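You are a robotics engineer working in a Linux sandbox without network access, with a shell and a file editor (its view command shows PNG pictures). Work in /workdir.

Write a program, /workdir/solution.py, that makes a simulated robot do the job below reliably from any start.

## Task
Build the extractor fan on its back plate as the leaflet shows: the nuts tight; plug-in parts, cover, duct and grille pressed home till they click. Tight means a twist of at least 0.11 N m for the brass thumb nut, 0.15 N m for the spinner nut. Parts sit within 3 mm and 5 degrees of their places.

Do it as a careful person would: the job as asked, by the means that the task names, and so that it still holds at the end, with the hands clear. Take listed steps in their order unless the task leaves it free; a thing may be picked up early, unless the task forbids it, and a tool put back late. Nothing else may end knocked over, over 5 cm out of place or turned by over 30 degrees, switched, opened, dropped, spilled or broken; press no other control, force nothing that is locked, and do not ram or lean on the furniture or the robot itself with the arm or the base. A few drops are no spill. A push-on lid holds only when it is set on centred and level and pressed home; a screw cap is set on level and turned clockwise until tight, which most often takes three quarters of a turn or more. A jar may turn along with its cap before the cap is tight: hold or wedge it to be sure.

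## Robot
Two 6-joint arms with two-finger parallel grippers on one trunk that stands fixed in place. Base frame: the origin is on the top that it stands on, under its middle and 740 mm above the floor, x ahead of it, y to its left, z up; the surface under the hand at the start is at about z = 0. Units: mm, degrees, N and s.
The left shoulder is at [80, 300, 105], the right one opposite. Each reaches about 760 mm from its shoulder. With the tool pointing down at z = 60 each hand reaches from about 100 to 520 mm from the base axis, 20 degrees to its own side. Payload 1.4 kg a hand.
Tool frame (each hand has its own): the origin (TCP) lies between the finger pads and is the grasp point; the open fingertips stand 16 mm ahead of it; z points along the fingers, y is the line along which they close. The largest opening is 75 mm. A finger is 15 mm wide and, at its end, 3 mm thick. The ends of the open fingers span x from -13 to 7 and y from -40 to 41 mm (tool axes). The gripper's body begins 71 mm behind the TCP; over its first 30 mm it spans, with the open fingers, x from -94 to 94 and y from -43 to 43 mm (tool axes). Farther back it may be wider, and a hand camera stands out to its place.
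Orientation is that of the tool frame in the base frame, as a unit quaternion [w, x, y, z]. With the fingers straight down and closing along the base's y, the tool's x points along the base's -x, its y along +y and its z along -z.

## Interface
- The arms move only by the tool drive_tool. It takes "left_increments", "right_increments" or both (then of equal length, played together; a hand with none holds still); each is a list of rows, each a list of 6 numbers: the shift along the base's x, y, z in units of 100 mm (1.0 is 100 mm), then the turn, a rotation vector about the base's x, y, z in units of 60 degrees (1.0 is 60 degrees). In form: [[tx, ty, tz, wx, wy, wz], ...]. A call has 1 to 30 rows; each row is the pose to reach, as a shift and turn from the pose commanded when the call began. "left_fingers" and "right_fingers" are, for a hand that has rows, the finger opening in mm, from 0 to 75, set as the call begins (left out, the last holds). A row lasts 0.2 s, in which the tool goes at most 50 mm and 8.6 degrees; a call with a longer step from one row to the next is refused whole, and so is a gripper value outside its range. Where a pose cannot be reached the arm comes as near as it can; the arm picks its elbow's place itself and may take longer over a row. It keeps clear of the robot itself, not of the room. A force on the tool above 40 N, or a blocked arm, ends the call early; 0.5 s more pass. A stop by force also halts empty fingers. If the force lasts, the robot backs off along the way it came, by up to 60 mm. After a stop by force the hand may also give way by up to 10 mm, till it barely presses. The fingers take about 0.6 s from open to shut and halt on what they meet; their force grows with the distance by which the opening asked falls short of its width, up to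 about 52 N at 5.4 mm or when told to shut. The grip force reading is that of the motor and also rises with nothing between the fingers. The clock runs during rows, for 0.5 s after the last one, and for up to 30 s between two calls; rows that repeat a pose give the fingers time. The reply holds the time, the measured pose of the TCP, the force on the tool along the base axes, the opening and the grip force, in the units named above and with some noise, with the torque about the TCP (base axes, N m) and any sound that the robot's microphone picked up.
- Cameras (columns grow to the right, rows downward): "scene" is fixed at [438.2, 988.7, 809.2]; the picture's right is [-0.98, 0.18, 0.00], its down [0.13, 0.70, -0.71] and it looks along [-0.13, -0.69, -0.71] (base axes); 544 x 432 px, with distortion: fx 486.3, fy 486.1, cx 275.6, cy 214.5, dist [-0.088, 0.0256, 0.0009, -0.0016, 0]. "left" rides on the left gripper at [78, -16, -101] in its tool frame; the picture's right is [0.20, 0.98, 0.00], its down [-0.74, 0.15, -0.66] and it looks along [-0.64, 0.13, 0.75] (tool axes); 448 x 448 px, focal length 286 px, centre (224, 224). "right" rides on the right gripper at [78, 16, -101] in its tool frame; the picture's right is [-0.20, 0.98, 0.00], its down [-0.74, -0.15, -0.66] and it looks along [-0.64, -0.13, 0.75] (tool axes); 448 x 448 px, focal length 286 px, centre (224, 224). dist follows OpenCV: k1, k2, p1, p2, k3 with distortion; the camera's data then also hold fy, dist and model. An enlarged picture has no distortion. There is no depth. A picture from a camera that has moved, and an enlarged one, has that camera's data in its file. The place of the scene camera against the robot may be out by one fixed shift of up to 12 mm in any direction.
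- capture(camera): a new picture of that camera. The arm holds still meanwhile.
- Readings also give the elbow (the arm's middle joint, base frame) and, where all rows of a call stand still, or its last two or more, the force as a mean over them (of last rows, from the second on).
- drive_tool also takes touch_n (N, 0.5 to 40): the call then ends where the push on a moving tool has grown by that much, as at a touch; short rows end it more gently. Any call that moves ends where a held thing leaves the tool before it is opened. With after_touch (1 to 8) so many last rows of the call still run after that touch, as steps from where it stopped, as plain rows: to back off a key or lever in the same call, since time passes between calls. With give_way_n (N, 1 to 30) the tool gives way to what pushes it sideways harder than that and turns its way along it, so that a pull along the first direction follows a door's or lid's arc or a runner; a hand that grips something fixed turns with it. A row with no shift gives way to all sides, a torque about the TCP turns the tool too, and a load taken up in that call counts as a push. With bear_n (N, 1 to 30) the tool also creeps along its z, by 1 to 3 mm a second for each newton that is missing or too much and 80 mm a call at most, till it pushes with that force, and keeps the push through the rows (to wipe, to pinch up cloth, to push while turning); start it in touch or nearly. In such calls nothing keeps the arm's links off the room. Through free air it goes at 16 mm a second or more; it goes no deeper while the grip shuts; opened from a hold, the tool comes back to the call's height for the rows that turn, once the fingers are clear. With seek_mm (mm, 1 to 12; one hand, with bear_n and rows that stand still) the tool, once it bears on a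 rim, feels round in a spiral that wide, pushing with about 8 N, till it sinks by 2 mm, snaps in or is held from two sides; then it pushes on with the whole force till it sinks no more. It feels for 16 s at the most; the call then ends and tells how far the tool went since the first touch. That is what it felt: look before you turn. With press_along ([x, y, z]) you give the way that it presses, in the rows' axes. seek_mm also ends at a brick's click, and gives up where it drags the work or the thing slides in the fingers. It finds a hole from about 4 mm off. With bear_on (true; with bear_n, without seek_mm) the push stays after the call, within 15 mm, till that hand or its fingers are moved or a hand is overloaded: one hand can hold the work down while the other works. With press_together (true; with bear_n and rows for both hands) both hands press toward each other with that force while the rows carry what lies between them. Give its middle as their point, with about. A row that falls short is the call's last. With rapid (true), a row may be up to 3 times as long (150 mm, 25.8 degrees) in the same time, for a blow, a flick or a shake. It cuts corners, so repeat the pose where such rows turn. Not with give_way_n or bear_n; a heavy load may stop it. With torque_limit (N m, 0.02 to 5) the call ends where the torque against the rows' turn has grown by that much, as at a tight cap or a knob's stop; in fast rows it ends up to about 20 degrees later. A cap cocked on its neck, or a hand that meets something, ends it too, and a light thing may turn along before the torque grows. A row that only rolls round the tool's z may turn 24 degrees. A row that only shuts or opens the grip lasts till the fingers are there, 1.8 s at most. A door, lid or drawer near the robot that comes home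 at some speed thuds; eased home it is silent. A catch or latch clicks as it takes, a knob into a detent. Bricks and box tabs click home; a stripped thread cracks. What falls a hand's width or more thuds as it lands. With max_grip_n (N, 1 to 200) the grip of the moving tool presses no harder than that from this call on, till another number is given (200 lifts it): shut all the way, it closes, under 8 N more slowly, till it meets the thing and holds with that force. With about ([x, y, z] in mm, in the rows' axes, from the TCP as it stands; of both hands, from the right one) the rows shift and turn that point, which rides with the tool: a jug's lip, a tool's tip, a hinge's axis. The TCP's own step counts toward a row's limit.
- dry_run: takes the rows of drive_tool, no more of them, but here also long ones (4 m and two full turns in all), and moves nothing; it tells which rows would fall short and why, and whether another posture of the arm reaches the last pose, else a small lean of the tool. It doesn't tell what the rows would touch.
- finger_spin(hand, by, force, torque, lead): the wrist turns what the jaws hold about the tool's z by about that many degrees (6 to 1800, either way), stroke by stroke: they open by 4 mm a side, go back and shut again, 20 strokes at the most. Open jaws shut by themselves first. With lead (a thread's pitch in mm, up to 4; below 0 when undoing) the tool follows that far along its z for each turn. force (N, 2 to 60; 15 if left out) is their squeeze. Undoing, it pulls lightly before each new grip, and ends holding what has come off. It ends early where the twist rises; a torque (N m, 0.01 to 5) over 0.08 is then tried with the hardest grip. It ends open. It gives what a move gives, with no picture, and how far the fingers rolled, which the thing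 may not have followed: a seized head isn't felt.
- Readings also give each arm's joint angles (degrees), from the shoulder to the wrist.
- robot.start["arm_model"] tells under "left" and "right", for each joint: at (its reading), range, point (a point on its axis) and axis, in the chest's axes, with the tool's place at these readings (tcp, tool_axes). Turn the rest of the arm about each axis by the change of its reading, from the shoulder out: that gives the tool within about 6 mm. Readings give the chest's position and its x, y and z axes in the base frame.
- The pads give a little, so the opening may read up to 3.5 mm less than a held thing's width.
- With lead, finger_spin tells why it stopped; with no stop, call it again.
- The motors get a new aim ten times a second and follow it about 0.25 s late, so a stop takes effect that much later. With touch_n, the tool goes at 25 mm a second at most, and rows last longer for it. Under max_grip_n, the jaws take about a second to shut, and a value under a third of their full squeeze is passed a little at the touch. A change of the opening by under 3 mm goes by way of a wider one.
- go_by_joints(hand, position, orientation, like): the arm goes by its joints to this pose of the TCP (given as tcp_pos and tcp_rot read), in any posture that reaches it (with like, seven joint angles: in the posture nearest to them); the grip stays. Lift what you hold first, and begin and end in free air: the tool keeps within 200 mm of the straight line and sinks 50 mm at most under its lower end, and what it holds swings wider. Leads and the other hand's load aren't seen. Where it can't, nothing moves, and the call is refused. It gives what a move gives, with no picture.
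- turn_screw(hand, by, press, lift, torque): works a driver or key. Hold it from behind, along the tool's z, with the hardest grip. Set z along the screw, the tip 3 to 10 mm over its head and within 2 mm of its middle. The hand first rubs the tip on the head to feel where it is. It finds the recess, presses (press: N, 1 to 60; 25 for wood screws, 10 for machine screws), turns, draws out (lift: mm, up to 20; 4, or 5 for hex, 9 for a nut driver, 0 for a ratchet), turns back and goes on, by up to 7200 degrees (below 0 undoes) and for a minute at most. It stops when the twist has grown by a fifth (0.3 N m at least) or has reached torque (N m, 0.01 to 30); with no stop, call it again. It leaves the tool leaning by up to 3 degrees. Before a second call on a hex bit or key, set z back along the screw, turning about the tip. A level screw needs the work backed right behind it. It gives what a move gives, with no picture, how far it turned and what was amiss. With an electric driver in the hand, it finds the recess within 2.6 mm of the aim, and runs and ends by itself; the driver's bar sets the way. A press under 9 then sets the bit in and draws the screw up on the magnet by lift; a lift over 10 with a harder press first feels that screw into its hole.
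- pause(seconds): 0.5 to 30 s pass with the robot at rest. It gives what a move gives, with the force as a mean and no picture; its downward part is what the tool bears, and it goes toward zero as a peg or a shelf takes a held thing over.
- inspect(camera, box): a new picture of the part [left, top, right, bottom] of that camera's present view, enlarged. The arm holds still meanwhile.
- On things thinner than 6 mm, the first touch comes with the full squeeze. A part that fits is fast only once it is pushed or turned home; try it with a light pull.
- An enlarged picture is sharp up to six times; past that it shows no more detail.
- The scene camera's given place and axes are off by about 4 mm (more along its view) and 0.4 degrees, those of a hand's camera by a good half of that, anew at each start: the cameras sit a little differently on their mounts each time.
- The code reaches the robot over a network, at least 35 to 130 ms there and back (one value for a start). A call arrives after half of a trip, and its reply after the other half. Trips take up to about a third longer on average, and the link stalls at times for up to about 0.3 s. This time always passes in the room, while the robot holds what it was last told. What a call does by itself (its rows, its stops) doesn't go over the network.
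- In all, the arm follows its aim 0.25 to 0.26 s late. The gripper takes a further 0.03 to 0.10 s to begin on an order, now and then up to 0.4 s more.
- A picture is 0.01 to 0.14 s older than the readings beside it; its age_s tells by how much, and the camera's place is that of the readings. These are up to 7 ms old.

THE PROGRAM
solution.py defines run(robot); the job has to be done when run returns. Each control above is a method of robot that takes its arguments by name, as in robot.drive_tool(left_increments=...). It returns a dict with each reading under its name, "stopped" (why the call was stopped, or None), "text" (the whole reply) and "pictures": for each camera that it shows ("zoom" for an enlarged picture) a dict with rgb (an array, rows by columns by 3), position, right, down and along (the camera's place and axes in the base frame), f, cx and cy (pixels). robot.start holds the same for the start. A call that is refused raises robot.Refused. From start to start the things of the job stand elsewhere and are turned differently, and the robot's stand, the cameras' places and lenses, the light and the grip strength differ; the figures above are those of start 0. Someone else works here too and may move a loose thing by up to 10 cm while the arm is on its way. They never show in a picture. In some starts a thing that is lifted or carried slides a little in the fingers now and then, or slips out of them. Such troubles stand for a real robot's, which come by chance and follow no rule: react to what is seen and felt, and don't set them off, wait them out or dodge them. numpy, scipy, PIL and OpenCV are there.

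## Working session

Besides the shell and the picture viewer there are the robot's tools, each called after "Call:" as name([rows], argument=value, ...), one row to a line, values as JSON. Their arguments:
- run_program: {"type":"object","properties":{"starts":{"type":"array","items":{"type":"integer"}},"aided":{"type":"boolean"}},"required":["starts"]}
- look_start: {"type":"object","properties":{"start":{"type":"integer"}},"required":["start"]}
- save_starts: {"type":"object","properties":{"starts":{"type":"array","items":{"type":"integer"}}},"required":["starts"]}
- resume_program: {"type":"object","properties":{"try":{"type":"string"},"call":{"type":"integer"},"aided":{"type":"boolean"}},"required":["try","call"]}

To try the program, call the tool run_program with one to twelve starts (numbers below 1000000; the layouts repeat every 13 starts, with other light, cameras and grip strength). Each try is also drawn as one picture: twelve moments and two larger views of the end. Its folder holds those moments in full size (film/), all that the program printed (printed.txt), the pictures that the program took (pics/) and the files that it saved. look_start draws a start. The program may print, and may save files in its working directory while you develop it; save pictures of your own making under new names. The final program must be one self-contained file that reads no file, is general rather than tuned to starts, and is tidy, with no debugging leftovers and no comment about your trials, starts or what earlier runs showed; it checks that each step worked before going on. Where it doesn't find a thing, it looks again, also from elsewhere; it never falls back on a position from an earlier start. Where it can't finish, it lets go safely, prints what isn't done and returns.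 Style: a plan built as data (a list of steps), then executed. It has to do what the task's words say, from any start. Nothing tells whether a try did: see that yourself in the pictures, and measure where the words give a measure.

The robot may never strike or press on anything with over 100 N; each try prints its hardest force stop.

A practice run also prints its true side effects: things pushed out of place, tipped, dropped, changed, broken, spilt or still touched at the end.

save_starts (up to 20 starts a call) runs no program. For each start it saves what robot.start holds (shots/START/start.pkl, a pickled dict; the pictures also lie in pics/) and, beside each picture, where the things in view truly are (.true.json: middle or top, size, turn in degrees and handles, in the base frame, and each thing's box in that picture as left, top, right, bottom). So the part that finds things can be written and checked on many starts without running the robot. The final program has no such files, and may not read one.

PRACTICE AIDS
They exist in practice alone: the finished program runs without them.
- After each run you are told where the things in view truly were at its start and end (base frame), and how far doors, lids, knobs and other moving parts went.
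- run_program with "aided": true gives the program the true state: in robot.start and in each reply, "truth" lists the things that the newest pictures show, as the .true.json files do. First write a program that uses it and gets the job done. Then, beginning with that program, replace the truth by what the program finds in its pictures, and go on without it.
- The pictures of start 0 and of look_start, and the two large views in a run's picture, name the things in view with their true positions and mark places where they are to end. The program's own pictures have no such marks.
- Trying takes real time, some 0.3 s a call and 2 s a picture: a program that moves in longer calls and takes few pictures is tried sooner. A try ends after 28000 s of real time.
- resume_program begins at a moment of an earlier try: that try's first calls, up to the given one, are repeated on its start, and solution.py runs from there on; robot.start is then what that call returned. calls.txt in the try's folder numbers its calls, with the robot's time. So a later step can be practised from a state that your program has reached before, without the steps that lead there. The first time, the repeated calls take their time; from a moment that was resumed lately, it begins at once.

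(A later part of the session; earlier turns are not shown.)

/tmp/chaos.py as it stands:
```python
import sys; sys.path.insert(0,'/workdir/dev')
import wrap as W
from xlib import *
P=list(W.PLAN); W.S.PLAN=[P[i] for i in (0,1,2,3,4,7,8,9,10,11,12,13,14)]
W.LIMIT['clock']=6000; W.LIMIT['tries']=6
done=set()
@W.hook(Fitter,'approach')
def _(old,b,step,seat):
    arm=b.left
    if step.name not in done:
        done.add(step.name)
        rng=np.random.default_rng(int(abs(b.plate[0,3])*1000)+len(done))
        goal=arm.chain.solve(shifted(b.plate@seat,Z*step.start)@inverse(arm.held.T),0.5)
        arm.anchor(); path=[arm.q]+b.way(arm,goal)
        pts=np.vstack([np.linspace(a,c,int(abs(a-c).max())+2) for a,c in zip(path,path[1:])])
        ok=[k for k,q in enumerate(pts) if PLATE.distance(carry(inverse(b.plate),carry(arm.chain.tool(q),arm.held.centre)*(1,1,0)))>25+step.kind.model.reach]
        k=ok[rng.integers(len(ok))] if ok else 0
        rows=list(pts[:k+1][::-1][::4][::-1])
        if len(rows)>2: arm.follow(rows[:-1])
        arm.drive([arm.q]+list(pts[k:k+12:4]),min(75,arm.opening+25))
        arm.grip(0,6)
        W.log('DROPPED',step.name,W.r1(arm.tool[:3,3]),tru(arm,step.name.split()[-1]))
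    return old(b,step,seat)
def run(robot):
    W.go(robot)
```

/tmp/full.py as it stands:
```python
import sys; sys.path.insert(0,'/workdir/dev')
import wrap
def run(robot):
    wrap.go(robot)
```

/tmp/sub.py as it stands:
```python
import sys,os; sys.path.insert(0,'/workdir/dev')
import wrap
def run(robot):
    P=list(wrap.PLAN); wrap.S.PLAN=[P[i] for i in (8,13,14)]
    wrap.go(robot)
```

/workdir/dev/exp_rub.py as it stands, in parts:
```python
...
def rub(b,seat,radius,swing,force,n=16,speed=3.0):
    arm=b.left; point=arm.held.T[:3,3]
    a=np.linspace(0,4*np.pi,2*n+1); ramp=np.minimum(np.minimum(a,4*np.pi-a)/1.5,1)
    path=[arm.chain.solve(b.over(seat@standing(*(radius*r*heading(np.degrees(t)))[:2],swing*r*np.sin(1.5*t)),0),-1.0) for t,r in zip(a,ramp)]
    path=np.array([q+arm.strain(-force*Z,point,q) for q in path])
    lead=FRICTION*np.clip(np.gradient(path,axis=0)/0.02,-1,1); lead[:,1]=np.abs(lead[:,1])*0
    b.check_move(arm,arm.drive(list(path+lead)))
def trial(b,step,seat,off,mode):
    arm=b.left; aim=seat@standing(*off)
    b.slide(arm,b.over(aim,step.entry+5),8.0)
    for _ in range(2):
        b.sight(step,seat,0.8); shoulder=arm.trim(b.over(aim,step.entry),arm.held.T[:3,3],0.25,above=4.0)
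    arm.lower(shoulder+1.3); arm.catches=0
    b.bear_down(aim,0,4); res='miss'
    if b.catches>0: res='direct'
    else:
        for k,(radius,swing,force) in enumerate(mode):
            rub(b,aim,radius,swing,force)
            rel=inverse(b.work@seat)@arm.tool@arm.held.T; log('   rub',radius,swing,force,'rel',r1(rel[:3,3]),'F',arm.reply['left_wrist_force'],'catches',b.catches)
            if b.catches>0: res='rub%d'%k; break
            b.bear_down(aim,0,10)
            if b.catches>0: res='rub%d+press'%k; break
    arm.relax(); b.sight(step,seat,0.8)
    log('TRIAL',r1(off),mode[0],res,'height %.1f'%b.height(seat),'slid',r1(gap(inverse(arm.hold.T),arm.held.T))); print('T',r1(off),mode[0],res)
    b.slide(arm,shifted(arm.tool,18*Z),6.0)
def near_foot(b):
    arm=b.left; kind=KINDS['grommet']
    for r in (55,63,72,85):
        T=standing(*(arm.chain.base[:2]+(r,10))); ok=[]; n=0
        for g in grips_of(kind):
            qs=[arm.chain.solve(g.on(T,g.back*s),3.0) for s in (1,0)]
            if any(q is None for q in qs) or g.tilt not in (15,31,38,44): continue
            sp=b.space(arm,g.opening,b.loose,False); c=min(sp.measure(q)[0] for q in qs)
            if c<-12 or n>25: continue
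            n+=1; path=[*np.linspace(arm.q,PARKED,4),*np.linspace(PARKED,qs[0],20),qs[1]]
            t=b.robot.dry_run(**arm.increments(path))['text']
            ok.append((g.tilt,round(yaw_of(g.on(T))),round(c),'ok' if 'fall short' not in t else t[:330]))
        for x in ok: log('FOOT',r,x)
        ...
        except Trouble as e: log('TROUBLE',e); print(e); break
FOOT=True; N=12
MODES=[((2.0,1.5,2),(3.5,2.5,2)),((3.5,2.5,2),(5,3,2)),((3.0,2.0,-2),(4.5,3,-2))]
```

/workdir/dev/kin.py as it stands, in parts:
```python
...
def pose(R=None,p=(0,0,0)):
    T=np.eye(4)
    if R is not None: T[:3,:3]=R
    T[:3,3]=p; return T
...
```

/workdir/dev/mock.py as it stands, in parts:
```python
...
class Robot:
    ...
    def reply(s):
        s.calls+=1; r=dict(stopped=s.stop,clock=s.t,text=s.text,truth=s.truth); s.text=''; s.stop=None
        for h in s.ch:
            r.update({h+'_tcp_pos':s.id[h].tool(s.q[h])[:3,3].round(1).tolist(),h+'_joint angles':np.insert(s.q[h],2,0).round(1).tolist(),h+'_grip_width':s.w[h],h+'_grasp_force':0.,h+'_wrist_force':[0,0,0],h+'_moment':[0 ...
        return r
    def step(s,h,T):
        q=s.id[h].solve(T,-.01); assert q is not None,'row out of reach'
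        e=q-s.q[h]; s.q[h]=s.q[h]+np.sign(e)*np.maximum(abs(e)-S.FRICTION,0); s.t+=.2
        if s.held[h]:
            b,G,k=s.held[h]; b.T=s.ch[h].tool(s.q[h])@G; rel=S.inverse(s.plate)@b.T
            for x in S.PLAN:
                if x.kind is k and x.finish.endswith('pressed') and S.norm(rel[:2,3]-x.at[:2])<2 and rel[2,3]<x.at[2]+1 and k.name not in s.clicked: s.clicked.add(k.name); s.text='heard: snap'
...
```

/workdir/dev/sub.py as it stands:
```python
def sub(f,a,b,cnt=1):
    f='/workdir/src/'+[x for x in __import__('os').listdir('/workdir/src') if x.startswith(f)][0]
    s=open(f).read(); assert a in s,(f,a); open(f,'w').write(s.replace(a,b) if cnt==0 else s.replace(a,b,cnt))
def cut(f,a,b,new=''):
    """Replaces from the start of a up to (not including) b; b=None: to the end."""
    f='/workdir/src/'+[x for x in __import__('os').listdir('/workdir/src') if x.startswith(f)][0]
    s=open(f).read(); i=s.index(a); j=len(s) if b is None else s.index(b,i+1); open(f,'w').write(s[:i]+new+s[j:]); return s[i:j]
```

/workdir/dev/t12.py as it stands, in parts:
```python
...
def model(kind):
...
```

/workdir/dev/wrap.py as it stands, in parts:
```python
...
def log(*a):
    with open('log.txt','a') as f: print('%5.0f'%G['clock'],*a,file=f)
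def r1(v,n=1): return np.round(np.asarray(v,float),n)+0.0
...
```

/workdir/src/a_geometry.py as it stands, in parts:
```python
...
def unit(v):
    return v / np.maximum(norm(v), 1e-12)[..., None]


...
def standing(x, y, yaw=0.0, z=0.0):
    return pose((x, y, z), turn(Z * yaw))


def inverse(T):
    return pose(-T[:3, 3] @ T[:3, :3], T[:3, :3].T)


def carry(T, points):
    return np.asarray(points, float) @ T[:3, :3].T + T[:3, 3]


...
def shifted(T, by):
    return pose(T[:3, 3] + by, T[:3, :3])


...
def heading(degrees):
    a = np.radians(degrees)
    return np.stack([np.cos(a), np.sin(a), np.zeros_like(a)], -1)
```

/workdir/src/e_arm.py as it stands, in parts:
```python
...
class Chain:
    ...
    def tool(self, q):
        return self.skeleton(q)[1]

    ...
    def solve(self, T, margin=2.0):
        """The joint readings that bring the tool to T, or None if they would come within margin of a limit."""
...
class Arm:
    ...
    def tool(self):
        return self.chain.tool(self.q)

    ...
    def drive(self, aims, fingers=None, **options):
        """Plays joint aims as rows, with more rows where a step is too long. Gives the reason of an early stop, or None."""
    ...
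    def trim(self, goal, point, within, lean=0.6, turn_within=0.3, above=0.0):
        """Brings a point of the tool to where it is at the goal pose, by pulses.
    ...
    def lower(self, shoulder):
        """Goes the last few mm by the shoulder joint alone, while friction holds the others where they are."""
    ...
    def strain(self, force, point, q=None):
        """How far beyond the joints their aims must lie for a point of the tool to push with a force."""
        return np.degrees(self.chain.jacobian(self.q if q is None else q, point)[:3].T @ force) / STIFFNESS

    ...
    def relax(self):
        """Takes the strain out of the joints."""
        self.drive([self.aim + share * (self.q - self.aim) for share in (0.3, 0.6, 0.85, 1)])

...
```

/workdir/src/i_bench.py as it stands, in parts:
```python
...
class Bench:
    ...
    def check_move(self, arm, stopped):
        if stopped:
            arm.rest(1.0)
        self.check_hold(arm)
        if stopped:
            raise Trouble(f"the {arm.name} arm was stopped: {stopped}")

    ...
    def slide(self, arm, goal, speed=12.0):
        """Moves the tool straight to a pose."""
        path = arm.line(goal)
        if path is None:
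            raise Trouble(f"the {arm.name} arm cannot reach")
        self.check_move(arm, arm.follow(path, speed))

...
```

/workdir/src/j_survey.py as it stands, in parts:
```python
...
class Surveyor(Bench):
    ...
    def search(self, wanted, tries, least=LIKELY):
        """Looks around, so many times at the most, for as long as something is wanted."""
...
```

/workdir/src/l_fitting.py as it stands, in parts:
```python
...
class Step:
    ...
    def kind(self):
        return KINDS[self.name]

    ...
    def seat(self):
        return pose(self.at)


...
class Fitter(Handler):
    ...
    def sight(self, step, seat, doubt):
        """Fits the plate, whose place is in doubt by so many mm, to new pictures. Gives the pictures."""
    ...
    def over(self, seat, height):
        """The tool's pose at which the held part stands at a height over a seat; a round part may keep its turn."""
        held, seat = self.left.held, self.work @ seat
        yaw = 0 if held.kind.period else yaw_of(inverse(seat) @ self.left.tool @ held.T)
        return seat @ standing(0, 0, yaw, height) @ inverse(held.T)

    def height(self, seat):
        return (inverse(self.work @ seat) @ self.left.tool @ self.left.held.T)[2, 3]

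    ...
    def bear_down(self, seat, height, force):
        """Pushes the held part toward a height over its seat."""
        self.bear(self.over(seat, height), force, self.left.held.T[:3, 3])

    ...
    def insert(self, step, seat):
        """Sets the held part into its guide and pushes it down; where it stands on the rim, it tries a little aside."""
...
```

```bash
cd /workdir; grep -v "FOOT\|look\|trim\|WATCH" runs/052_start61/log.txt | awk '/held w/{p=1} p' | cut -c1-170 | head -110
```

```text
  192    held w 43.3 m 0.82 off [-1.1  0.2 -0.2 -0.1  0.5 -0.1] d002
  198    sight m 0.91 1212 jump [ 0.   0.3 -0.2] held 0.62 rel [ 1.  -0.6 42.7] lean [ 0.4 -0.2] yaw 0.5 d003
  200    sight m 0.91 1139 jump [0.5 0.4 0. ] held 0.79 rel [ 1.   0.7 18.8] lean [ 0.  -0.3] yaw -0.2 d004
  203    sight m 0.89 1081 jump [-0.4 -0.5 -0.1] held 0.75 rel [0.8 2.6 9.2] lean [0.1 0.2] yaw -0.1 d006
  217    sight m 0.91 1086 jump [-0.5 -0.7  0.3] held 0.59 rel [-1.1  1.9  8.8] lean [ 0.7 -0.6] yaw -0.8 d007
  225    push to 0 4 N -> rel [-0.4 -0.6  3.4] F [2.1, -3.1, 10.6] catches 0 w 43.3
  233    rub 2.0 1.5 2 rel [-1.5  1.2  4.3] F [-3.3, 1.5, 1.4] catches 0
  235    push to 0 10 N -> rel [ 1.2 -0.7  3. ] F [-1.1, 0.5, 13.3] catches 0 w 43.2
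  243    rub 3.5 2.5 2 rel [-1.8  1.3  4.1] F [-4.2, 2.4, 1.1] catches 0
  245    push to 0 10 N -> rel [ 0.7 -0.7  2.7] F [-3.7, 3.7, 12.0] catches 0 w 43.2
  247    sight m 0.91 1008 jump [ 0.1 -0.1 -0.1] held 0.63 rel [0.6 1.  4.1] lean [ 0.2 -0.3] yaw -0.2 d009
  247 TRIAL [ 0.   1.4 -0.7] (2.0, 1.5, 2) miss height 4.1 slid [-0.9 -0.1 -0.4 -0.3  0.9 -0.7]
  252    sight m 0.91 1063 jump [-0.1  0.   0.1] held 0.67 rel [ 0.7 -0.2  9.2] lean [0.  0.1] yaw -0.5 d011
  263    sight m 0.92 1042 jump [0.8 1.  0. ] held 0.69 rel [2.3 0.3 8.8] lean [-0.5 -0.4] yaw -0.6 d013
  268    push to 0 4 N -> rel [ 0.2 -0.2  3.9] F [4.3, -4.7, 12.6] catches 0 w 43.3
  275       reply left w 43.2 [355.   33.   53.7] F [0.1, 0.7, -0.9] | None | ['heard: snap']
  277    rub 3.5 2.5 2 rel [-1.2  1.2 -0.5] F [-5.3, 4.0, -3.7] catches 1
  278    sight m 0.87 1009 jump [ 0.  -0.2  0.1] held 0.50 rel [-0.3  1.1 -0.4] lean [0.2 0.2] yaw 0.7 d015
  278 TRIAL [ 1.3 -0.6 -0.2] (3.5, 2.5, 2) rub0 height -0.4 slid [-0.4  0.3 -0.4 -0.1  1.8 -0.1]
  281       reply left w 43.2 [355.   34.8  69.2] F [3.8, -2.8, 0.5] | None | ['heard: pop']
  283    sight m 0.90 1068 jump [-0.6 -0.4  0. ] held 0.65 rel [ 0.4 -0.7  7.4] lean [0.1 0.6] yaw 0.5 d017
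  287    sight m 0.92 1021 jump [ 0.2  0.3 -0.1] held 0.67 rel [1.2 0.6 9.3] lean [-0.1 -0.7] yaw 0.0 d019
  291    push to 0 4 N -> rel [ 0.5 -0.3  3.7] F [1.6, -1.9, 10.7] catches 0 w 43.2
  299    rub 3.0 2.0 -2 rel [-0.3  0.3  5.6] F [-3.1, 2.6, -2.0] catches 0
  301    push to 0 10 N -> rel [ 0.8 -0.9  2.9] F [-1.2, 1.1, 13.7] catches 0 w 43.2
  310    rub 4.5 3 -2 rel [-1.6  1.6  7.1] F [-3.9, 3.4, -2.5] catches 0
  312    push to 0 10 N -> rel [ 0.  -1.7  0.8] F [0.1, 1.7, 12.6] catches 0 w 43.3
  313    sight m 0.88 1011 jump [-0.5 -0.4 -0.1] held 0.47 rel [-0.2  0.   2.4] lean [ 0.1 -1.7] yaw 0.3 d021
  313 TRIAL [ 1.  -0.3  0.1] (3.0, 2.0, -2) miss height 2.4 slid [-1.1  0.2 -0.6 -0.2  0.6 -0.2]
  318    sight m 0.91 1093 jump [0.8 0.6 0.2] held 0.65 rel [ 0.2 -1.6  9.5] lean [0.  0.4] yaw 0.1 d023
  326    sight m 0.92 1122 jump [-0.6 -0.4  0. ] held 0.60 rel [-2.4  1.8  9.4] lean [ 0.3 -0.4] yaw 0.2 d024
  334    push to 0 4 N -> rel [0.2 1.  1.2] F [2.6, -3.6, 8.5] catches 0 w 43.3
  342    rub 2.0 1.5 2 rel [-2.   1.7  2.6] F [-4.0, 3.1, -0.6] catches 0
  344    push to 0 10 N -> rel [1.5 1.  0.6] F [0.7, -0.3, 13.8] catches 0 w 43.2
  352    rub 3.5 2.5 2 rel [-2.   2.9  1.3] F [-1.9, 0.0, 0.4] catches 0
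  354    push to 0 10 N -> rel [1.1 1.2 0.1] F [-2.0, 1.4, 10.9] catches 0 w 43.2
  355    sight m 0.89 998 jump [ 0.2  0.3 -0.3] held 0.68 rel [ 0.3 -2.2  4.2] lean [0.  3.3] yaw -0.2 d026
  355 TRIAL [-1.4  0.8  0.1] (2.0, 1.5, 2) miss height 4.2 slid [ 3.6 -0.4 -4.2 -0.4  4.7  0. ]
  360    sight m 0.87 986 jump [ 0.4 -0.1  0.2] held 0.64 rel [ 0.3 -1.1  8. ] lean [0.  0.7] yaw -0.4 d027
  372    sight m 0.87 1027 jump [-0.2 -0.1  0. ] held 0.66 rel [-0.5  1.8  9.6] lean [ 0.  -0.7] yaw -0.1 d029
  377    push to 0 4 N -> rel [0.3 1.5 5.8] F [1.5, -0.8, 9.8] catches 0 w 43.2
  385    rub 3.5 2.5 2 rel [-2.1  0.6  5.7] F [-0.1, -0.5, 1.6] catches 0
  387    push to 0 10 N -> rel [ 0.9 -0.2  2.5] F [0.7, -0.7, 14.3] catches 0 w 43.2
  395    rub 5 3 2 rel [-1.4 -0.1  3.9] F [-5.0, 3.1, -1.1] catches 0
  397    push to 0 10 N -> rel [ 1.  -1.9  2.5] F [-0.9, 1.0, 12.8] catches 0 w 43.2
  398    sight m 0.85 947 jump [-0.3 -0.5 -0.3] held 0.68 rel [-0.1 -2.   3.8] lean [0.1 2.9] yaw -0.5 d031
  398 TRIAL [-0.5  0.9 -0.4] (3.5, 2.5, 2) miss height 3.8 slid [ 5.7 -0.3 -4.3 -0.4  7.9 -0.2]
  404    sight m 0.85 934 jump [0.5 0.9 0. ] held 0.52 rel [ 0.9 -1.6  8. ] lean [-0.1  0.5] yaw -0.3 d033
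  414    sight m 0.83 920 jump [-0.4 -0.6  0.1] held 0.58 rel [-0.9 -0.5  8.8] lean [ 0.4 -0.6] yaw -0.2 d034
  421    push to 0 4 N -> rel [-0.2  0.   5.8] F [-2.1, 1.2, 8.4] catches 0 w 43.2
  429    rub 3.0 2.0 -2 rel [-2.9  2.9  8.4] F [-2.1, 1.3, -2.8] catches 0
  432    push to 0 10 N -> rel [-0.4  1.8  4.3] F [0.3, 1.2, 14.8] catches 0 w 43.2
  440    rub 4.5 3 -2 rel [-3.2  4.2  7.9] F [-2.8, 2.1, -2.4] catches 0
  442    push to 0 10 N -> rel [-0.9  2.5  6.1] F [0.2, 0.7, 13.8] catches 0 w 43.2
  444    sight m 0.80 951 jump [ 0.   0.2 -0.2] held 0.62 rel [-1.5  2.2  7.7] lean [0.1 0. ] yaw 0.4 d036
  444 TRIAL [-0.1 -1.1 -0.2] (3.0, 2.0, -2) miss height 7.7 slid [ 6.3 -0.5 -4.4 -0.6  9.2 -0.4]
  448    sight m 0.84 870 jump [-0.4 -0.5  0.4] held 0.60 rel [-1.2 -0.5  7.7] lean [0.  0.4] yaw 0.4 d037
  452    sight m 0.83 871 jump [ 0.7  0.8 -0.3] held 0.60 rel [-0.2  0.3  9.4] lean [-0.5 -0.3] yaw -0.1 d039
  460    push to 0 4 N -> rel [0.  0.  4.5] F [1.2, -1.0, 12.2] catches 0 w 43.2
  468    rub 2.0 1.5 2 rel [-2.  -0.5  5.1] F [-3.3, 2.1, 1.4] catches 0
  470    push to 0 10 N -> rel [ 0.3 -0.9  4. ] F [0.1, 0.1, 15.8] catches 0 w 43.2
  478    rub 3.5 2.5 2 rel [-1.3 -1.   5.2] F [-3.8, 2.0, -0.8] catches 0
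  480       reply left w 43.2 [355.8  34.5  51.3] F [-0.7, -0.3, 13.1] | None | ['heard: snap']
  480    push to 0 10 N -> rel [ 0.6 -2.2 -0.5] F [-0.7, -0.3, 13.1] catches 1 w 43.2
  481    sight m 0.84 842 jump [ 0.  -0.1  0. ] held 0.68 rel [ 0.3 -1.8  0.7] lean [0.1 0.4] yaw 0.4 d041
  481 TRIAL [-0.9 -0.7  0.5] (2.0, 1.5, 2) rub1+press height 0.7 slid [ 6.4 -0.2 -4.4 -0.3  9.4 -0.1]
  484       reply left w 43.2 [355.6  34.8  67.1] F [1.7, -0.6, -0.2] | None | ['heard: pop']
  486    sight m 0.84 851 jump [0.3 0.5 0.2] held 0.54 rel [0.1 0.5 8.5] lean [0.1 0. ] yaw 0.7 d043
  492    sight m 0.84 853 jump [-0.1 -0.4  0. ] held 0.50 rel [-1.1  0.6  8.5] lean [0. 0.] yaw 0.9 d045
  497    push to 0 4 N -> rel [ 0.3 -0.1  4.5] F [3.5, -3.5, 13.5] catches 0 w 43.2
  505    rub 3.5 2.5 2 rel [-1.3 -0.1  5. ] F [-5.0, 2.9, -0.7] catches 0
  507    push to 0 10 N -> rel [ 0.7 -1.6  0.7] F [-0.9, 1.4, 13.0] catches 0 w 43.2
  515    rub 5 3 2 rel [-0.9 -1.1  1.9] F [-5.8, 4.0, -1.6] catches 0
  517    push to 0 10 N -> rel [ 0.8 -2.5  0.2] F [-2.3, 2.1, 11.2] catches 0 w 43.2
  518    sight m 0.83 840 jump [-0.1  0.  -0.2] held 0.64 rel [ 0.1 -1.5  1.6] lean [-0.1  1.1] yaw 0.6 d047
  518 TRIAL [-0.7  0.   1. ] (3.5, 2.5, 2) miss height 1.6 slid [ 7.  -0.1 -4.6 -0.3 10.7  0. ]
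  523    sight m 0.82 812 jump [-0.4 -0.6  0.2] held 0.62 rel [0.5 0.5 7.6] lean [-0.2  0.4] yaw -0.1 d049
  531    sight m 0.78 821 jump [0.1 0.6 0.3] held 0.52 rel [1.7 1.9 8.7] lean [ 0.4 -0.6] yaw -0.1 d051
  541    push to 0 4 N -> rel [-1.1 -0.2  3.8] F [1.0, -1.6, 11.1] catches 0 w 43.2
  549    rub 3.0 2.0 -2 rel [-1.8  6.   4.2] F [-0.6, -0.3, -0.8] catches 0
  551    push to 0 10 N -> rel [-0.3  3.2 -1.7] F [3.9, -2.6, 13.3] catches 0 w 43.2
  559    rub 4.5 3 -2 rel [-0.7  4.5  7.6] F [-4.6, 2.9, -2.0] catches 0
  561    push to 0 10 N -> rel [0.  0.9 0.3] F [1.9, -0.7, 14.4] catches 0 w 43.2
  563    sight m 0.79 818 jump [-0.9 -0.4  0. ] held 0.59 rel [0.4 2.6 1.5] lean [0.3 1.5] yaw 0.1 d053
  563 TRIAL [1.4 0.7 0.1] (3.0, 2.0, -2) miss height 1.5 slid [ 7.9  0.1 -4.6 -0.2 12.6  0.1]
  567    sight m 0.75 703 jump [0.9 1.8 0.6] held 0.57 rel [ 1.3 -0.2  7.3] lean [-0.2  0.4] yaw 0.4 d055
  572    sight FAILED m 0.43 d056
  572 TROUBLE the back plate cannot be made out
```

```bash
cd /workdir; rm -f /tmp/S_*.py; cp /tmp/full.py dev/full_runner.py; cp /tmp/chaos.py dev/chaos_runner.py; cat src/a_geometry.py; cat > dev/probes.py <<'E'
import sys,glob,re,collections
st=collections.defaultdict(list)
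for pat in sys.argv[1:]:
  for f in sorted(glob.glob(f'/workdir/runs/{pat}_*/log.txt')):
    name=None; n=0; prev=''
    for l in open(f):
        m=re.search(r'STEP (\d+) (.*)',l)
        if m: name=m.group(2)
        if 'push to' in l and 'push to' not in prev: n+=1
        if 'reply' not in l: prev=l
        if 'Fitted:' in l: st[name].append(n); n=0
for k,v in st.items(): print(k,sorted(collections.Counter(v).items()))
E
python dev/probes.py 044 050 051
```

```text
"""Builds the extractor fan on its back plate, in the order of the leaflet.

Everything is found with the hand cameras, by fitting solid models to the edges in their pictures.
The back plate serves as the gauge that shows where the hands truly are.
Lengths are in mm, joint angles in degrees; a pose is a 4 x 4 matrix.
"""
from collections import deque
from contextlib import suppress
from dataclasses import dataclass, replace
from functools import cached_property, lru_cache
from heapq import heappop, heappush
from itertools import islice, product

import cv2
import numpy as np
from scipy.spatial import ConvexHull
from scipy.spatial.transform import Rotation

# ---------------------------------------------------------------------------------------------- geometry

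X, Y, Z = np.eye(3)
DOWN = np.diag([-1.0, 1.0, -1.0])


def norm(v):
    return np.linalg.norm(v, axis=-1)


def unit(v):
    return v / np.maximum(norm(v), 1e-12)[..., None]


def turn(degrees):
    """The rotation matrix of a rotation vector given in degrees."""
    return cv2.Rodrigues(np.radians(np.asarray(degrees, float)))[0]


def turn_of(R):
    """The rotation vector, in degrees, of a rotation matrix or a pose."""
    return np.degrees(Rotation.from_matrix(R[..., :3, :3]).as_rotvec())


def pose(p=(0, 0, 0), R=None):
    T = np.eye(4)
    T[:3, 3] = p
    if R is not None:
        T[:3, :3] = R
    return T


def standing(x, y, yaw=0.0, z=0.0):
    return pose((x, y, z), turn(Z * yaw))


def inverse(T):
    return pose(-T[:3, 3] @ T[:3, :3], T[:3, :3].T)


def carry(T, points):
    return np.asarray(points, float) @ T[:3, :3].T + T[:3, 3]


def twist(step):
    """The pose of a shift and a rotation vector."""
    return pose(step[:3], turn(step[3:]))


def twist_of(T):
    return np.r_[T[:3, 3], turn_of(T)]


def shifted(T, by):
    return pose(T[:3, 3] + by, T[:3, :3])


def gap(A, B):
    """The shift and the turn, in base axes, that lead from pose A to pose B."""
    return np.r_[B[:3, 3] - A[:3, 3], turn_of(B[:3, :3] @ A[:3, :3].T)]


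def between(A, B, share):
    step = gap(A, B) * share
    return pose(A[:3, 3] + step[:3], turn(step[3:]) @ A[:3, :3])


def yaw_of(T):
    return np.degrees(np.arctan2(T[1, 0] - T[0, 1], T[0, 0] + T[1, 1]))


def levelled(R, up):
    """The rotation nearest to R that makes a vector point up."""
    return Rotation.align_vectors([Z], [R @ up])[0].as_matrix() @ R


def wrap(angle, period=360.0):
    return (angle + period / 2) % period - period / 2


def heading(degrees):
    a = np.radians(degrees)
    return np.stack([np.cos(a), np.sin(a), np.zeros_like(a)], -1)
grommet [(0, 1), (1, 106)]
motor [(1, 33)]
thumb nut [(1, 98)]
damp sensor [(1, 31), (7, 1)]
timer [(1, 32)]
capacitor [(1, 32)]
cover [(1, 25), (2, 2), (3, 1), (4, 2), (8, 1), (40, 1)]
impeller [(1, 32)]
spinner nut [(0, 1), (1, 31)]
duct [(0, 5), (1, 27)]
grille [(1, 27), (5, 2)]
```

```bash
cd /workdir; python - <<'E'
import sys; sys.path.insert(0,'dev')
from sub import sub
sub('a',"""def inverse(T):
    return pose(-T[:3, 3] @ T[:3, :3], T[:3, :3].T)
""","""def inverse(T):
    return np.linalg.inv(T)
""")
s=open('dev/exp_rub.py').read()
a=s.index('def rub'); b=s.index('def trial')
s=s[:a]+'''def rub(b,seat,radius,swing,force,full,n=42):
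    arm=b.left; point=arm.held.T[:3,3]
    a=np.linspace(0,720,n+1); ramp=np.minimum(np.minimum(a/300,(720-a)/90),1)
    path=[arm.chain.solve(b.over(seat@standing(*(radius*r*heading(t))[:2],swing*np.sin(np.radians(3.5*t))),0),-1.0) for t,r in zip(a,ramp)]
    path=np.array([q+arm.strain(-force*Z,point,q) for q in path])
    lead=FRICTION*np.clip(np.gradient(path,axis=0)/0.02,-1,1); lead[:,1]*=full
    b.check_move(arm,arm.drive(list(path+lead)))
'''+s[b:]
s=s.replace("for k,(radius,swing,force) in enumerate(mode):\n            rub(b,aim,radius,swing,force)","for k,(radius,swing,force,full) in enumerate(mode):\n            rub(b,aim,radius,swing,force,full)")
s=s.replace("b.bear_down(aim,0,10)","b.bear_down(aim,0,7)")
s=s[:s.index('FOOT=True')]+"FOOT=False; N=12\nMODES=[((3.5,2.5,5,1),(5,3,5,1)),((3.5,2.5,8,1),(5,3,8,1)),((3.5,2.5,6,0),(5,3,6,0))]\n"
open('dev/exp_rub.py','w').write(s)
E
```

```text
(no output)
```

Call:
run_program(starts=[66,59,61], aided=true)

```text
start 66: the program ran to its end; ended at 743 s after 454 calls; force stops 0; side effects: xf cover is still touched; picture: runs/053_start66/film.png
truly, at the start (base frame, mm): motor grommet middle [504.0, 351.0, 5.0], turned -62.0 degrees; motor grommet middle [194.0, 237.0, 5.0], turned -144.0 degrees; fan motor middle [295.0, 32.0, 39.0], turned 56.0 degrees; impeller middle [449.0, 61.0, 15.0], turned -153.0 degrees; brass thumb nut middle [140.0, 279.0, 11.0], turned 92.0 degrees; brass thumb nut middle [373.0, 493.0, 11.0], turned 84.0 degrees; brass thumb nut middle [388.0, 434.0, 11.0], turned -151.0 degrees; spinner nut middle [160.0, 39.0, 10.0], turned -143.0 degrees; motor capacitor middle [485.0, -124.0, 16.0], turned 84.0 degrees; timer module middle [346.0, 135.0,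 15.0], turned -75.0 degrees; damp sensor middle [158.0, -53.0, 13.0], turned 153.0 degrees; wiring cover middle [651.0, -29.0, 21.0], turned 16.0 degrees; fan duct middle [460.0, 530.0, 46.0], turned -90.0 degrees; fan grille middle [178.0, 555.0, 12.0], turned 131.0 degrees; fan leaflet middle [718.0, 271.0, 133.0], turned -92.0 degrees
truly, at the end (base frame, mm): motor grommet middle [504.0, 351.0, 5.0], turned -62.0 degrees; motor grommet middle [194.0, 237.0, 5.0], turned -144.0 degrees; fan motor middle [295.0, 32.0, 39.0], turned 56.0 degrees; impeller middle [449.0, 61.0, 15.0], turned -153.0 degrees; brass thumb nut middle [140.0, 279.0, 11.0], turned 92.0 degrees; spinner nut middle [160.0, 39.0, 10.0], turned -143.0 degrees; motor capacitor middle [485.0, -124.0, 16.0], turned 84.0 degrees; timer module middle [346.0, 135.0, 15.0], turned -75.0 degrees; damp sensor middle [158.0, -53.0, 13.0], turned 153.0 degrees; wiring cover middle [383.0, 224.0, 58.0], turned 91.0 degrees; fan duct middle [460.0, 530.0, 46.0], turned -90.0 degrees; fan grille middle [178.0, 555.0, 12.0], turned 131.0 degrees; fan leaflet middle [718.0, 271.0, 133.0], turned -92.0 degrees
T [ 1.4  0.9 -0.8] (3.5, 2.5, 5, 1) rub1+press
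T [-0.3  0.3  0.4] (3.5, 2.5, 8, 1) rub1
T [-0.6  0.8 -0.7] (3.5, 2.5, 6, 0) miss
T [0.2 0.2 0.6] (3.5, 2.5, 5, 1) direct
T [0.3 1.4 0.4] (3.5, 2.5, 8, 1) direct
T [ 0.5 -0.7 -0.8] (3.5, 2.5, 6, 0) miss
T [ 1.3 -1.4 -0.7] (3.5, 2.5, 5, 1) miss
T [-1.1 -0.7  0.7] (3.5, 2.5, 8, 1) miss
T [ 1.1 -0.5  0. ] (3.5, 2.5, 6, 0) rub0
T [ 1.1 -1.2 -0.2] (3.5, 2.5, 5, 1) miss
T [ 0.  -1.3 -0.1] (3.5, 2.5, 8, 1) miss
T [0.  0.  0.5] (3.5, 2.5, 6, 0) miss

start 59: the program ran to its end; ended at 631 s after 388 calls; force stops 0; side effects: xf cover is still touched; picture: runs/053_start59/film.png
truly, at the start (base frame, mm): motor grommet middle [391.0, 259.0, 5.0], turned 9.0 degrees; motor grommet middle [259.0, 128.0, 5.0], turned 92.0 degrees; motor grommet middle [251.0, 230.0, 5.0], turned -171.0 degrees; fan motor middle [499.0, -43.0, 39.0], turned 46.0 degrees; impeller middle [346.0, -138.0, 15.0], turned 52.0 degrees; brass thumb nut middle [111.0, -29.0, 11.0], turned -100.0 degrees; brass thumb nut middle [305.0, 258.0, 11.0], turned 157.0 degrees; brass thumb nut middle [189.0, 132.0, 11.0], turned 165.0 degrees; spinner nut middle [217.0, 2.0, 10.0], turned 110.0 degrees; motor capacitor middle [149.0, -117.0, 16.0], turned -101.0 degrees; timer module middle [16.0, -136.0, 15.0], turned 108.0 degrees; damp sensor middle [312.0, -309.0, 13.0], turned 175.0 degrees; wiring cover middle [240.0, -68.0, 21.0], turned 133.0 degrees; fan duct middle [665.0, 217.0, 46.0], turned 163.0 degrees; fan grille middle [545.0, 432.0, 12.0], turned 158.0 degrees; fan leaflet middle [628.0, -166.0, 133.0], turned -139.0 degrees
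truly, at the end (base frame, mm): motor grommet middle [391.0, 259.0, 5.0], turned 9.0 degrees; motor grommet middle [259.0, 128.0, 5.0], turned 92.0 degrees; motor grommet middle [251.0, 230.0, 5.0], turned -171.0 degrees; fan motor middle [499.0, -43.0, 39.0], turned 46.0 degrees; impeller middle [346.0, -138.0, 15.0], turned 52.0 degrees; brass thumb nut middle [111.0, -29.0, 11.0], turned -100.0 degrees; brass thumb nut middle [305.0, 258.0, 11.0], turned 157.0 degrees; brass thumb nut middle [189.0, 132.0, 11.0], turned 165.0 degrees; spinner nut middle [217.0, 2.0, 10.0], turned 110.0 degrees; motor capacitor middle [149.0, -117.0, 16.0], turned -101.0 degrees; timer module middle [16.0, -136.0, 15.0], turned 108.0 degrees; damp sensor middle [312.0, -309.0, 13.0], turned 175.0 degrees; wiring cover middle [355.0, 32.0, 53.0], turned -135.0 degrees; fan duct middle [665.0, 217.0, 46.0], turned 163.0 degrees; fan grille middle [545.0, 432.0, 12.0], turned 158.0 degrees; fan leaflet middle [628.0, -166.0, 133.0], turned -139.0 degrees
T [0.6 0.8 0.2] (3.5, 2.5, 5, 1) rub0+press
T [1.3 1.3 0.5] (3.5, 2.5, 8, 1) miss
T [0.8 0.7 0.3] (3.5, 2.5, 6, 0) rub0
T [ 1.5 -0.4  0.4] (3.5, 2.5, 5, 1) miss
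T [ 0.5 -0.8 -0.6] (3.5, 2.5, 8, 1) miss
T [ 0.1 -1.4 -0.1] (3.5, 2.5, 6, 0) rub0
T [ 1.  -1.1 -0.1] (3.5, 2.5, 5, 1) miss
T [0.7 0.3 0. ] (3.5, 2.5, 8, 1) rub0
T [-0.9 -0.9  0.4] (3.5, 2.5, 6, 0) rub0
T [1.5 0.5 0.1] (3.5, 2.5, 5, 1) rub1
T [ 0.8 -0.7 -0.3] (3.5, 2.5, 8, 1) miss
T [1.  1.2 0.2] (3.5, 2.5, 6, 0) rub0

start 61: the program ran to its end; ended at 614 s after 370 calls; force stops 0; side effects: xf cover is still touched; picture: runs/053_start61/film.png
truly, at the start (base frame, mm): motor grommet middle [422.0, 301.0, 5.0], turned 180.0 degrees; motor grommet middle [533.0, 183.0, 5.0], turned 163.0 degrees; fan motor middle [347.0, 349.0, 39.0], turned 109.0 degrees; impeller middle [363.0, -139.0, 15.0], turned 71.0 degrees; brass thumb nut middle [307.0, 178.0, 11.0], turned -27.0 degrees; brass thumb nut middle [397.0, 250.0, 11.0], turned 116.0 degrees; brass thumb nut middle [217.0, -10.0, 11.0], turned -74.0 degrees; spinner nut middle [292.0, 231.0, 10.0], turned 161.0 degrees; motor capacitor middle [110.0, 120.0, 16.0], turned 104.0 degrees; timer module middle [290.0, -18.0, 15.0], turned -90.0 degrees; damp sensor middle [220.0, 163.0, 13.0], turned 15.0 degrees; wiring cover middle [140.0, -120.0, 21.0], turned -67.0 degrees; fan duct middle [712.0, 193.0, 46.0], turned -47.0 degrees; fan grille middle [492.0, 429.0, 12.0], turned -28.0 degrees; fan leaflet middle [620.0, -186.0, 133.0], turned -137.0 degrees
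truly, at the end (base frame, mm): motor grommet middle [422.0, 301.0, 5.0], turned 180.0 degrees; motor grommet middle [533.0, 183.0, 5.0], turned 163.0 degrees; fan motor middle [347.0, 349.0, 39.0], turned 109.0 degrees; impeller middle [363.0, -139.0, 15.0], turned 71.0 degrees; brass thumb nut middle [307.0, 178.0, 11.0], turned -27.0 degrees; brass thumb nut middle [397.0, 250.0, 11.0], turned 116.0 degrees; brass thumb nut middle [217.0, -10.0, 11.0], turned -74.0 degrees; spinner nut middle [292.0, 231.0, 10.0], turned 161.0 degrees; motor capacitor middle [110.0, 120.0, 16.0], turned 104.0 degrees; timer module middle [290.0, -18.0, 15.0], turned -90.0 degrees; damp sensor middle [220.0, 163.0, 13.0], turned 15.0 degrees; wiring cover middle [356.0, 31.0, 56.0], turned -135.0 degrees; fan duct middle [712.0, 193.0, 46.0], turned -47.0 degrees; fan grille middle [492.0, 429.0, 12.0], turned -28.0 degrees; fan leaflet middle [620.0, -186.0, 133.0], turned -137.0 degrees
T [-0.1 -0.9 -0.6] (3.5, 2.5, 5, 1) miss
T [-0.1  0.6  0. ] (3.5, 2.5, 8, 1) rub0
T [ 1.2 -1.2 -0.5] (3.5, 2.5, 6, 0) rub1
T [-0.5  1.1  0.3] (3.5, 2.5, 5, 1) rub1
T [-1.  -0.6  0.9] (3.5, 2.5, 8, 1) rub1
T [ 1.4 -1.5  0.4] (3.5, 2.5, 6, 0) rub0
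T [ 1.1 -1.5 -0.5] (3.5, 2.5, 5, 1) rub1
T [-1.4 -0.9  0.2] (3.5, 2.5, 8, 1) rub0
T [0.1 0.8 0.2] (3.5, 2.5, 6, 0) direct
T [-0.8 -1.5  0.4] (3.5, 2.5, 5, 1) rub0
T [ 0.   1.3 -0.2] (3.5, 2.5, 8, 1) miss
T [0.  1.3 0. ] (3.5, 2.5, 6, 0) miss
```

```bash
cd /workdir; for s in 66 59 61; do echo == $s; grep -v "look\|trim\|WATCH\|reply" runs/053_start$s/log.txt | grep -B5 "TRIAL.*miss" | grep "rub \|sight\|TRIAL" | sed 's/sight m.*rel/   SEEN rel/; s/catches.*//; s/slid.*//' | cut -c1-110; done
```

```text
== 66
  399    rub 3.5 2.5 6 rel [-0.2  0.9  3.3] F [-2.3, -0.7, 7.1] 
  410    rub 5 3 6 rel [-0.8  0.7  3.4] F [-0.6, 0.3, 6.7] 
  413       SEEN rel [-0.1  0.3  4.3] lean [-0.7  0.4] yaw -0.8 d023
  413 TRIAL [-0.6  0.8 -0.7] (3.5, 2.5, 6, 0) miss height 4.3 
  473    rub 3.5 2.5 6 rel [-1.1  0.2  1.6] F [0.6, 0.4, 7.7] 
  484    rub 5 3 6 rel [-0.5 -0.8  1.6] F [1.5, -0.4, 7.5] 
  487       SEEN rel [ 0.7 -0.6  2.3] lean [-0.3 -2. ] yaw -0.5 d040
  487 TRIAL [ 0.5 -0.7 -0.8] (3.5, 2.5, 6, 0) miss height 2.3 
  514    rub 3.5 2.5 5 rel [-0.7  0.8  2.2] F [-2.9, 2.0, 5.7] 
  525    rub 5 3 5 rel [-0.7  0.3  0.9] F [-3.0, 2.1, 4.7] 
  528       SEEN rel [ 0.5 -0.2  2.1] lean [ 0.7 -1.2] yaw -0.2 d045
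  528 TRIAL [ 1.3 -1.4 -0.7] (3.5, 2.5, 5, 1) miss height 2.1 
  555    rub 3.5 2.5 8 rel [-1.2 -3.2  0.9] F [-2.9, 1.2, 8.3] 
  567    rub 5 3 8 rel [-0.6 -0.7 -0.2] F [-4.2, 0.7, 7.6] 
  570       SEEN rel [-0.2 -1.2  1.1] lean [-0.4 -1.1] yaw 0.6 d051
  570 TRIAL [-1.1 -0.7  0.7] (3.5, 2.5, 8, 1) miss height 1.1 
  628    rub 3.5 2.5 5 rel [ 0.  -1.1  3.4] F [-2.9, 0.8, 7.9] 
  640    rub 5 3 5 rel [-0.1 -2.8  2.2] F [-2.3, 2.5, 6.5] 
  643       SEEN rel [ 0.4 -3.4  3. ] lean [-0.2 -0.7] yaw -0.9 d062
  643 TRIAL [ 1.1 -1.2 -0.2] (3.5, 2.5, 5, 1) miss height 3.0 
  676    rub 3.5 2.5 8 rel [-0.9 -4.1  0.8] F [-2.0, 2.5, 8.7] 
  687    rub 5 3 8 rel [-0.3 -2.2  0.8] F [-3.2, 1.0, 8.0] 
  691       SEEN rel [-0.4 -3.5  2.3] lean [-0.6  0.8] yaw -0.3 d068
  691 TRIAL [ 0.  -1.3 -0.1] (3.5, 2.5, 8, 1) miss height 2.3 
  725    rub 3.5 2.5 6 rel [-1.2 -3.9  4.8] F [-2.0, 2.1, 4.0] 
  737    rub 5 3 6 rel [-3.1 -2.6  3.1] F [0.0, 0.6, 5.2] 
  740       SEEN rel [-1.2 -3.7  3.6] lean [ 0.3 -0.9] yaw 0.3 d074
  740 TRIAL [0.  0.  0.5] (3.5, 2.5, 6, 0) miss height 3.6 
== 59
  254    rub 3.5 2.5 8 rel [ 0.4 -0.6  3. ] F [5.1, -4.4, 10.2] 
  266    rub 5 3 8 rel [-0.1 -1.9  0.5] F [3.1, -3.4, 9.2] 
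  269       SEEN rel [-0.1 -1.6  0.9] lean [-0.1 -1.1] yaw 0.5 d016
  269 TRIAL [1.3 1.3 0.5] (3.5, 2.5, 8, 1) miss height 0.9 
  326    rub 3.5 2.5 5 rel [-1.1 -1.   3.5] F [6.6, -4.8, 7.7] 
  338    rub 5 3 5 rel [-1.  -0.8  2.3] F [6.5, -4.3, 6.2] 
  341       SEEN rel [ 0.3 -1.2  2.8] lean [0.6 0.3] yaw 0.3 d028
  341 TRIAL [ 1.5 -0.4  0.4] (3.5, 2.5, 5, 1) miss height 2.8 
  366    rub 3.5 2.5 8 rel [-0.5 -1.3  0.6] F [6.0, -5.1, 9.9] 
  377    rub 5 3 8 rel [ 0.2 -2.3  0.5] F [1.5, -0.8, 7.3] 
  381       SEEN rel [ 0.7 -1.9  0.9] lean [-0.5 -1.3] yaw -0.5 d033
  381 TRIAL [ 0.5 -0.8 -0.6] (3.5, 2.5, 8, 1) miss height 0.9 
  434    rub 3.5 2.5 5 rel [-0.5 -1.5  1.9] F [3.6, -1.9, 6.8] 
  446    rub 5 3 5 rel [-0.5 -1.2  1.7] F [6.3, -4.6, 6.5] 
  449       SEEN rel [ 0.3 -1.3  1.8] lean [ 0.2 -0.5] yaw 0.1 d045
  449 TRIAL [ 1.  -1.1 -0.1] (3.5, 2.5, 5, 1) miss height 1.8 
  587    rub 3.5 2.5 8 rel [-0.6 -0.8  1.2] F [6.3, -4.5, 9.4] 
  598    rub 5 3 8 rel [-0.2 -2.3  0.7] F [5.8, -4.1, 8.5] 
  602       SEEN rel [ 0.5 -1.7  1.1] lean [-0.4 -1.3] yaw -0.3 d067
  602 TRIAL [ 0.8 -0.7 -0.3] (3.5, 2.5, 8, 1) miss height 1.1 
== 61
  218    rub 3.5 2.5 5 rel [-1.9  0.5  2.8] F [-6.1, 4.6, 4.9] 
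  230    rub 5 3 5 rel [-1.7  0.5  2.5] F [-6.3, 5.8, 4.3] 
  233       SEEN rel [0.5 0.9 3.6] lean [ 0.3 -0.8] yaw 0.1 d010
  233 TRIAL [-0.1 -0.9 -0.6] (3.5, 2.5, 5, 1) miss height 3.6 
  545    rub 3.5 2.5 8 rel [-2.5  5.6  2.1] F [-5.9, 5.1, 7.2] 
  557    rub 5 3 8 rel [-2.6  6.8  0.7] F [-6.8, 5.5, 6.3] 
  560       SEEN rel [-0.9  6.3  1.5] lean [0.3 0.9] yaw -0.7 d067
  560 TRIAL [ 0.   1.3 -0.2] (3.5, 2.5, 8, 1) miss height 1.5 
  596    rub 3.5 2.5 6 rel [-1.4 -0.1  1.1] F [-4.7, 3.1, 3.5] 
  608    rub 5 3 6 rel [-1.1 -0.1  0.7] F [-6.2, 4.4, 1.9] 
  611       SEEN rel [ 0.3 -0.6  1.3] lean [0.3 0.8] yaw 0.2 d071
  611 TRIAL [0.  1.3 0. ] (3.5, 2.5, 6, 0) miss height 1.3 
```

```bash
cd /workdir; python - <<'E'
s=open('dev/exp_rub.py').read()
a=s.index('def rub'); b=s.index('def near_foot')
s=s[:a]+'''def rub(b,step,seat,radius,swing,force,shove,n=29):
    arm=b.left; point=arm.held.T[:3,3]
    rim=carry(inverse(b.work@seat)@arm.tool@arm.held.T,step.kind.model.corners*(1,1,0)); low=rim[rim[:,2].argmin()]
    hooked=low[2]<step.entry-1.5
    push=-force*Z+shove*hooked*(b.work@seat)[:3,:3]@unit((rim.mean(0)-low)*(1,1,0))
    a=np.linspace(0,540,n+1); ramp=np.minimum(np.minimum(a/180,(540-a)/60),1)
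    path=[arm.chain.solve(b.over(seat@standing(*(radius*r*heading(t))[:2],swing*np.sin(np.radians(3.333*t))),0),-1.0) for t,r in zip(a,ramp)]
    path=np.array([q+arm.strain(push*(r,r,1),point,q) for q,r in zip(path,ramp)])
    lead=FRICTION*np.clip(np.gradient(path,axis=0)/0.02,-1,1); lead[:,1]=0
    b.check_move(arm,arm.drive(list(path+lead)))
    return 'S' if hooked else 'r'
def trial(b,step,seat,off,mode):
    arm=b.left; aim=seat@standing(*off)
    b.slide(arm,b.over(aim,step.entry+5),8.0)
    for _ in range(1):
        b.sight(step,seat,0.8); shoulder=arm.trim(b.over(aim,step.entry),arm.held.T[:3,3],0.25,above=4.0)
    arm.lower(shoulder+1.3); arm.catches=0
    b.bear_down(aim,0,4); res=''
    for k in range(4):
        if b.catches>0: break
        b.sight(step,seat,0.8)
        res+=rub(b,step,aim,*mode)
        rel=inverse(b.work@seat)@arm.tool@arm.held.T; log('   rub',res[-1],'rel',r1(rel[:3,3]),'F',arm.reply['left_wrist_force'],'catches',b.catches)
    res+=' OK' if b.catches>0 else ' miss'
    arm.relax()
    if b.catches<1: b.sight(step,seat,0.8)
    log('TRIAL',r1(off),mode,res,'height %.1f'%b.height(seat),'slid',r1(gap(inverse(arm.hold.T),arm.held.T))); print('T',r1(off),mode,res)
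    b.slide(arm,shifted(arm.tool,18*Z),6.0); b.sight(step,seat,0.8)
'''+s[b:]
s=s[:s.index('FOOT=False')]+"FOOT=False; N=12\nMODES=[(3.5,2.5,5,3),(3.5,3.5,5,5),(3.5,4,3.5,3)]\n"
open('dev/exp_rub.py','w').write(s)
E
```

```text
(no output)
```

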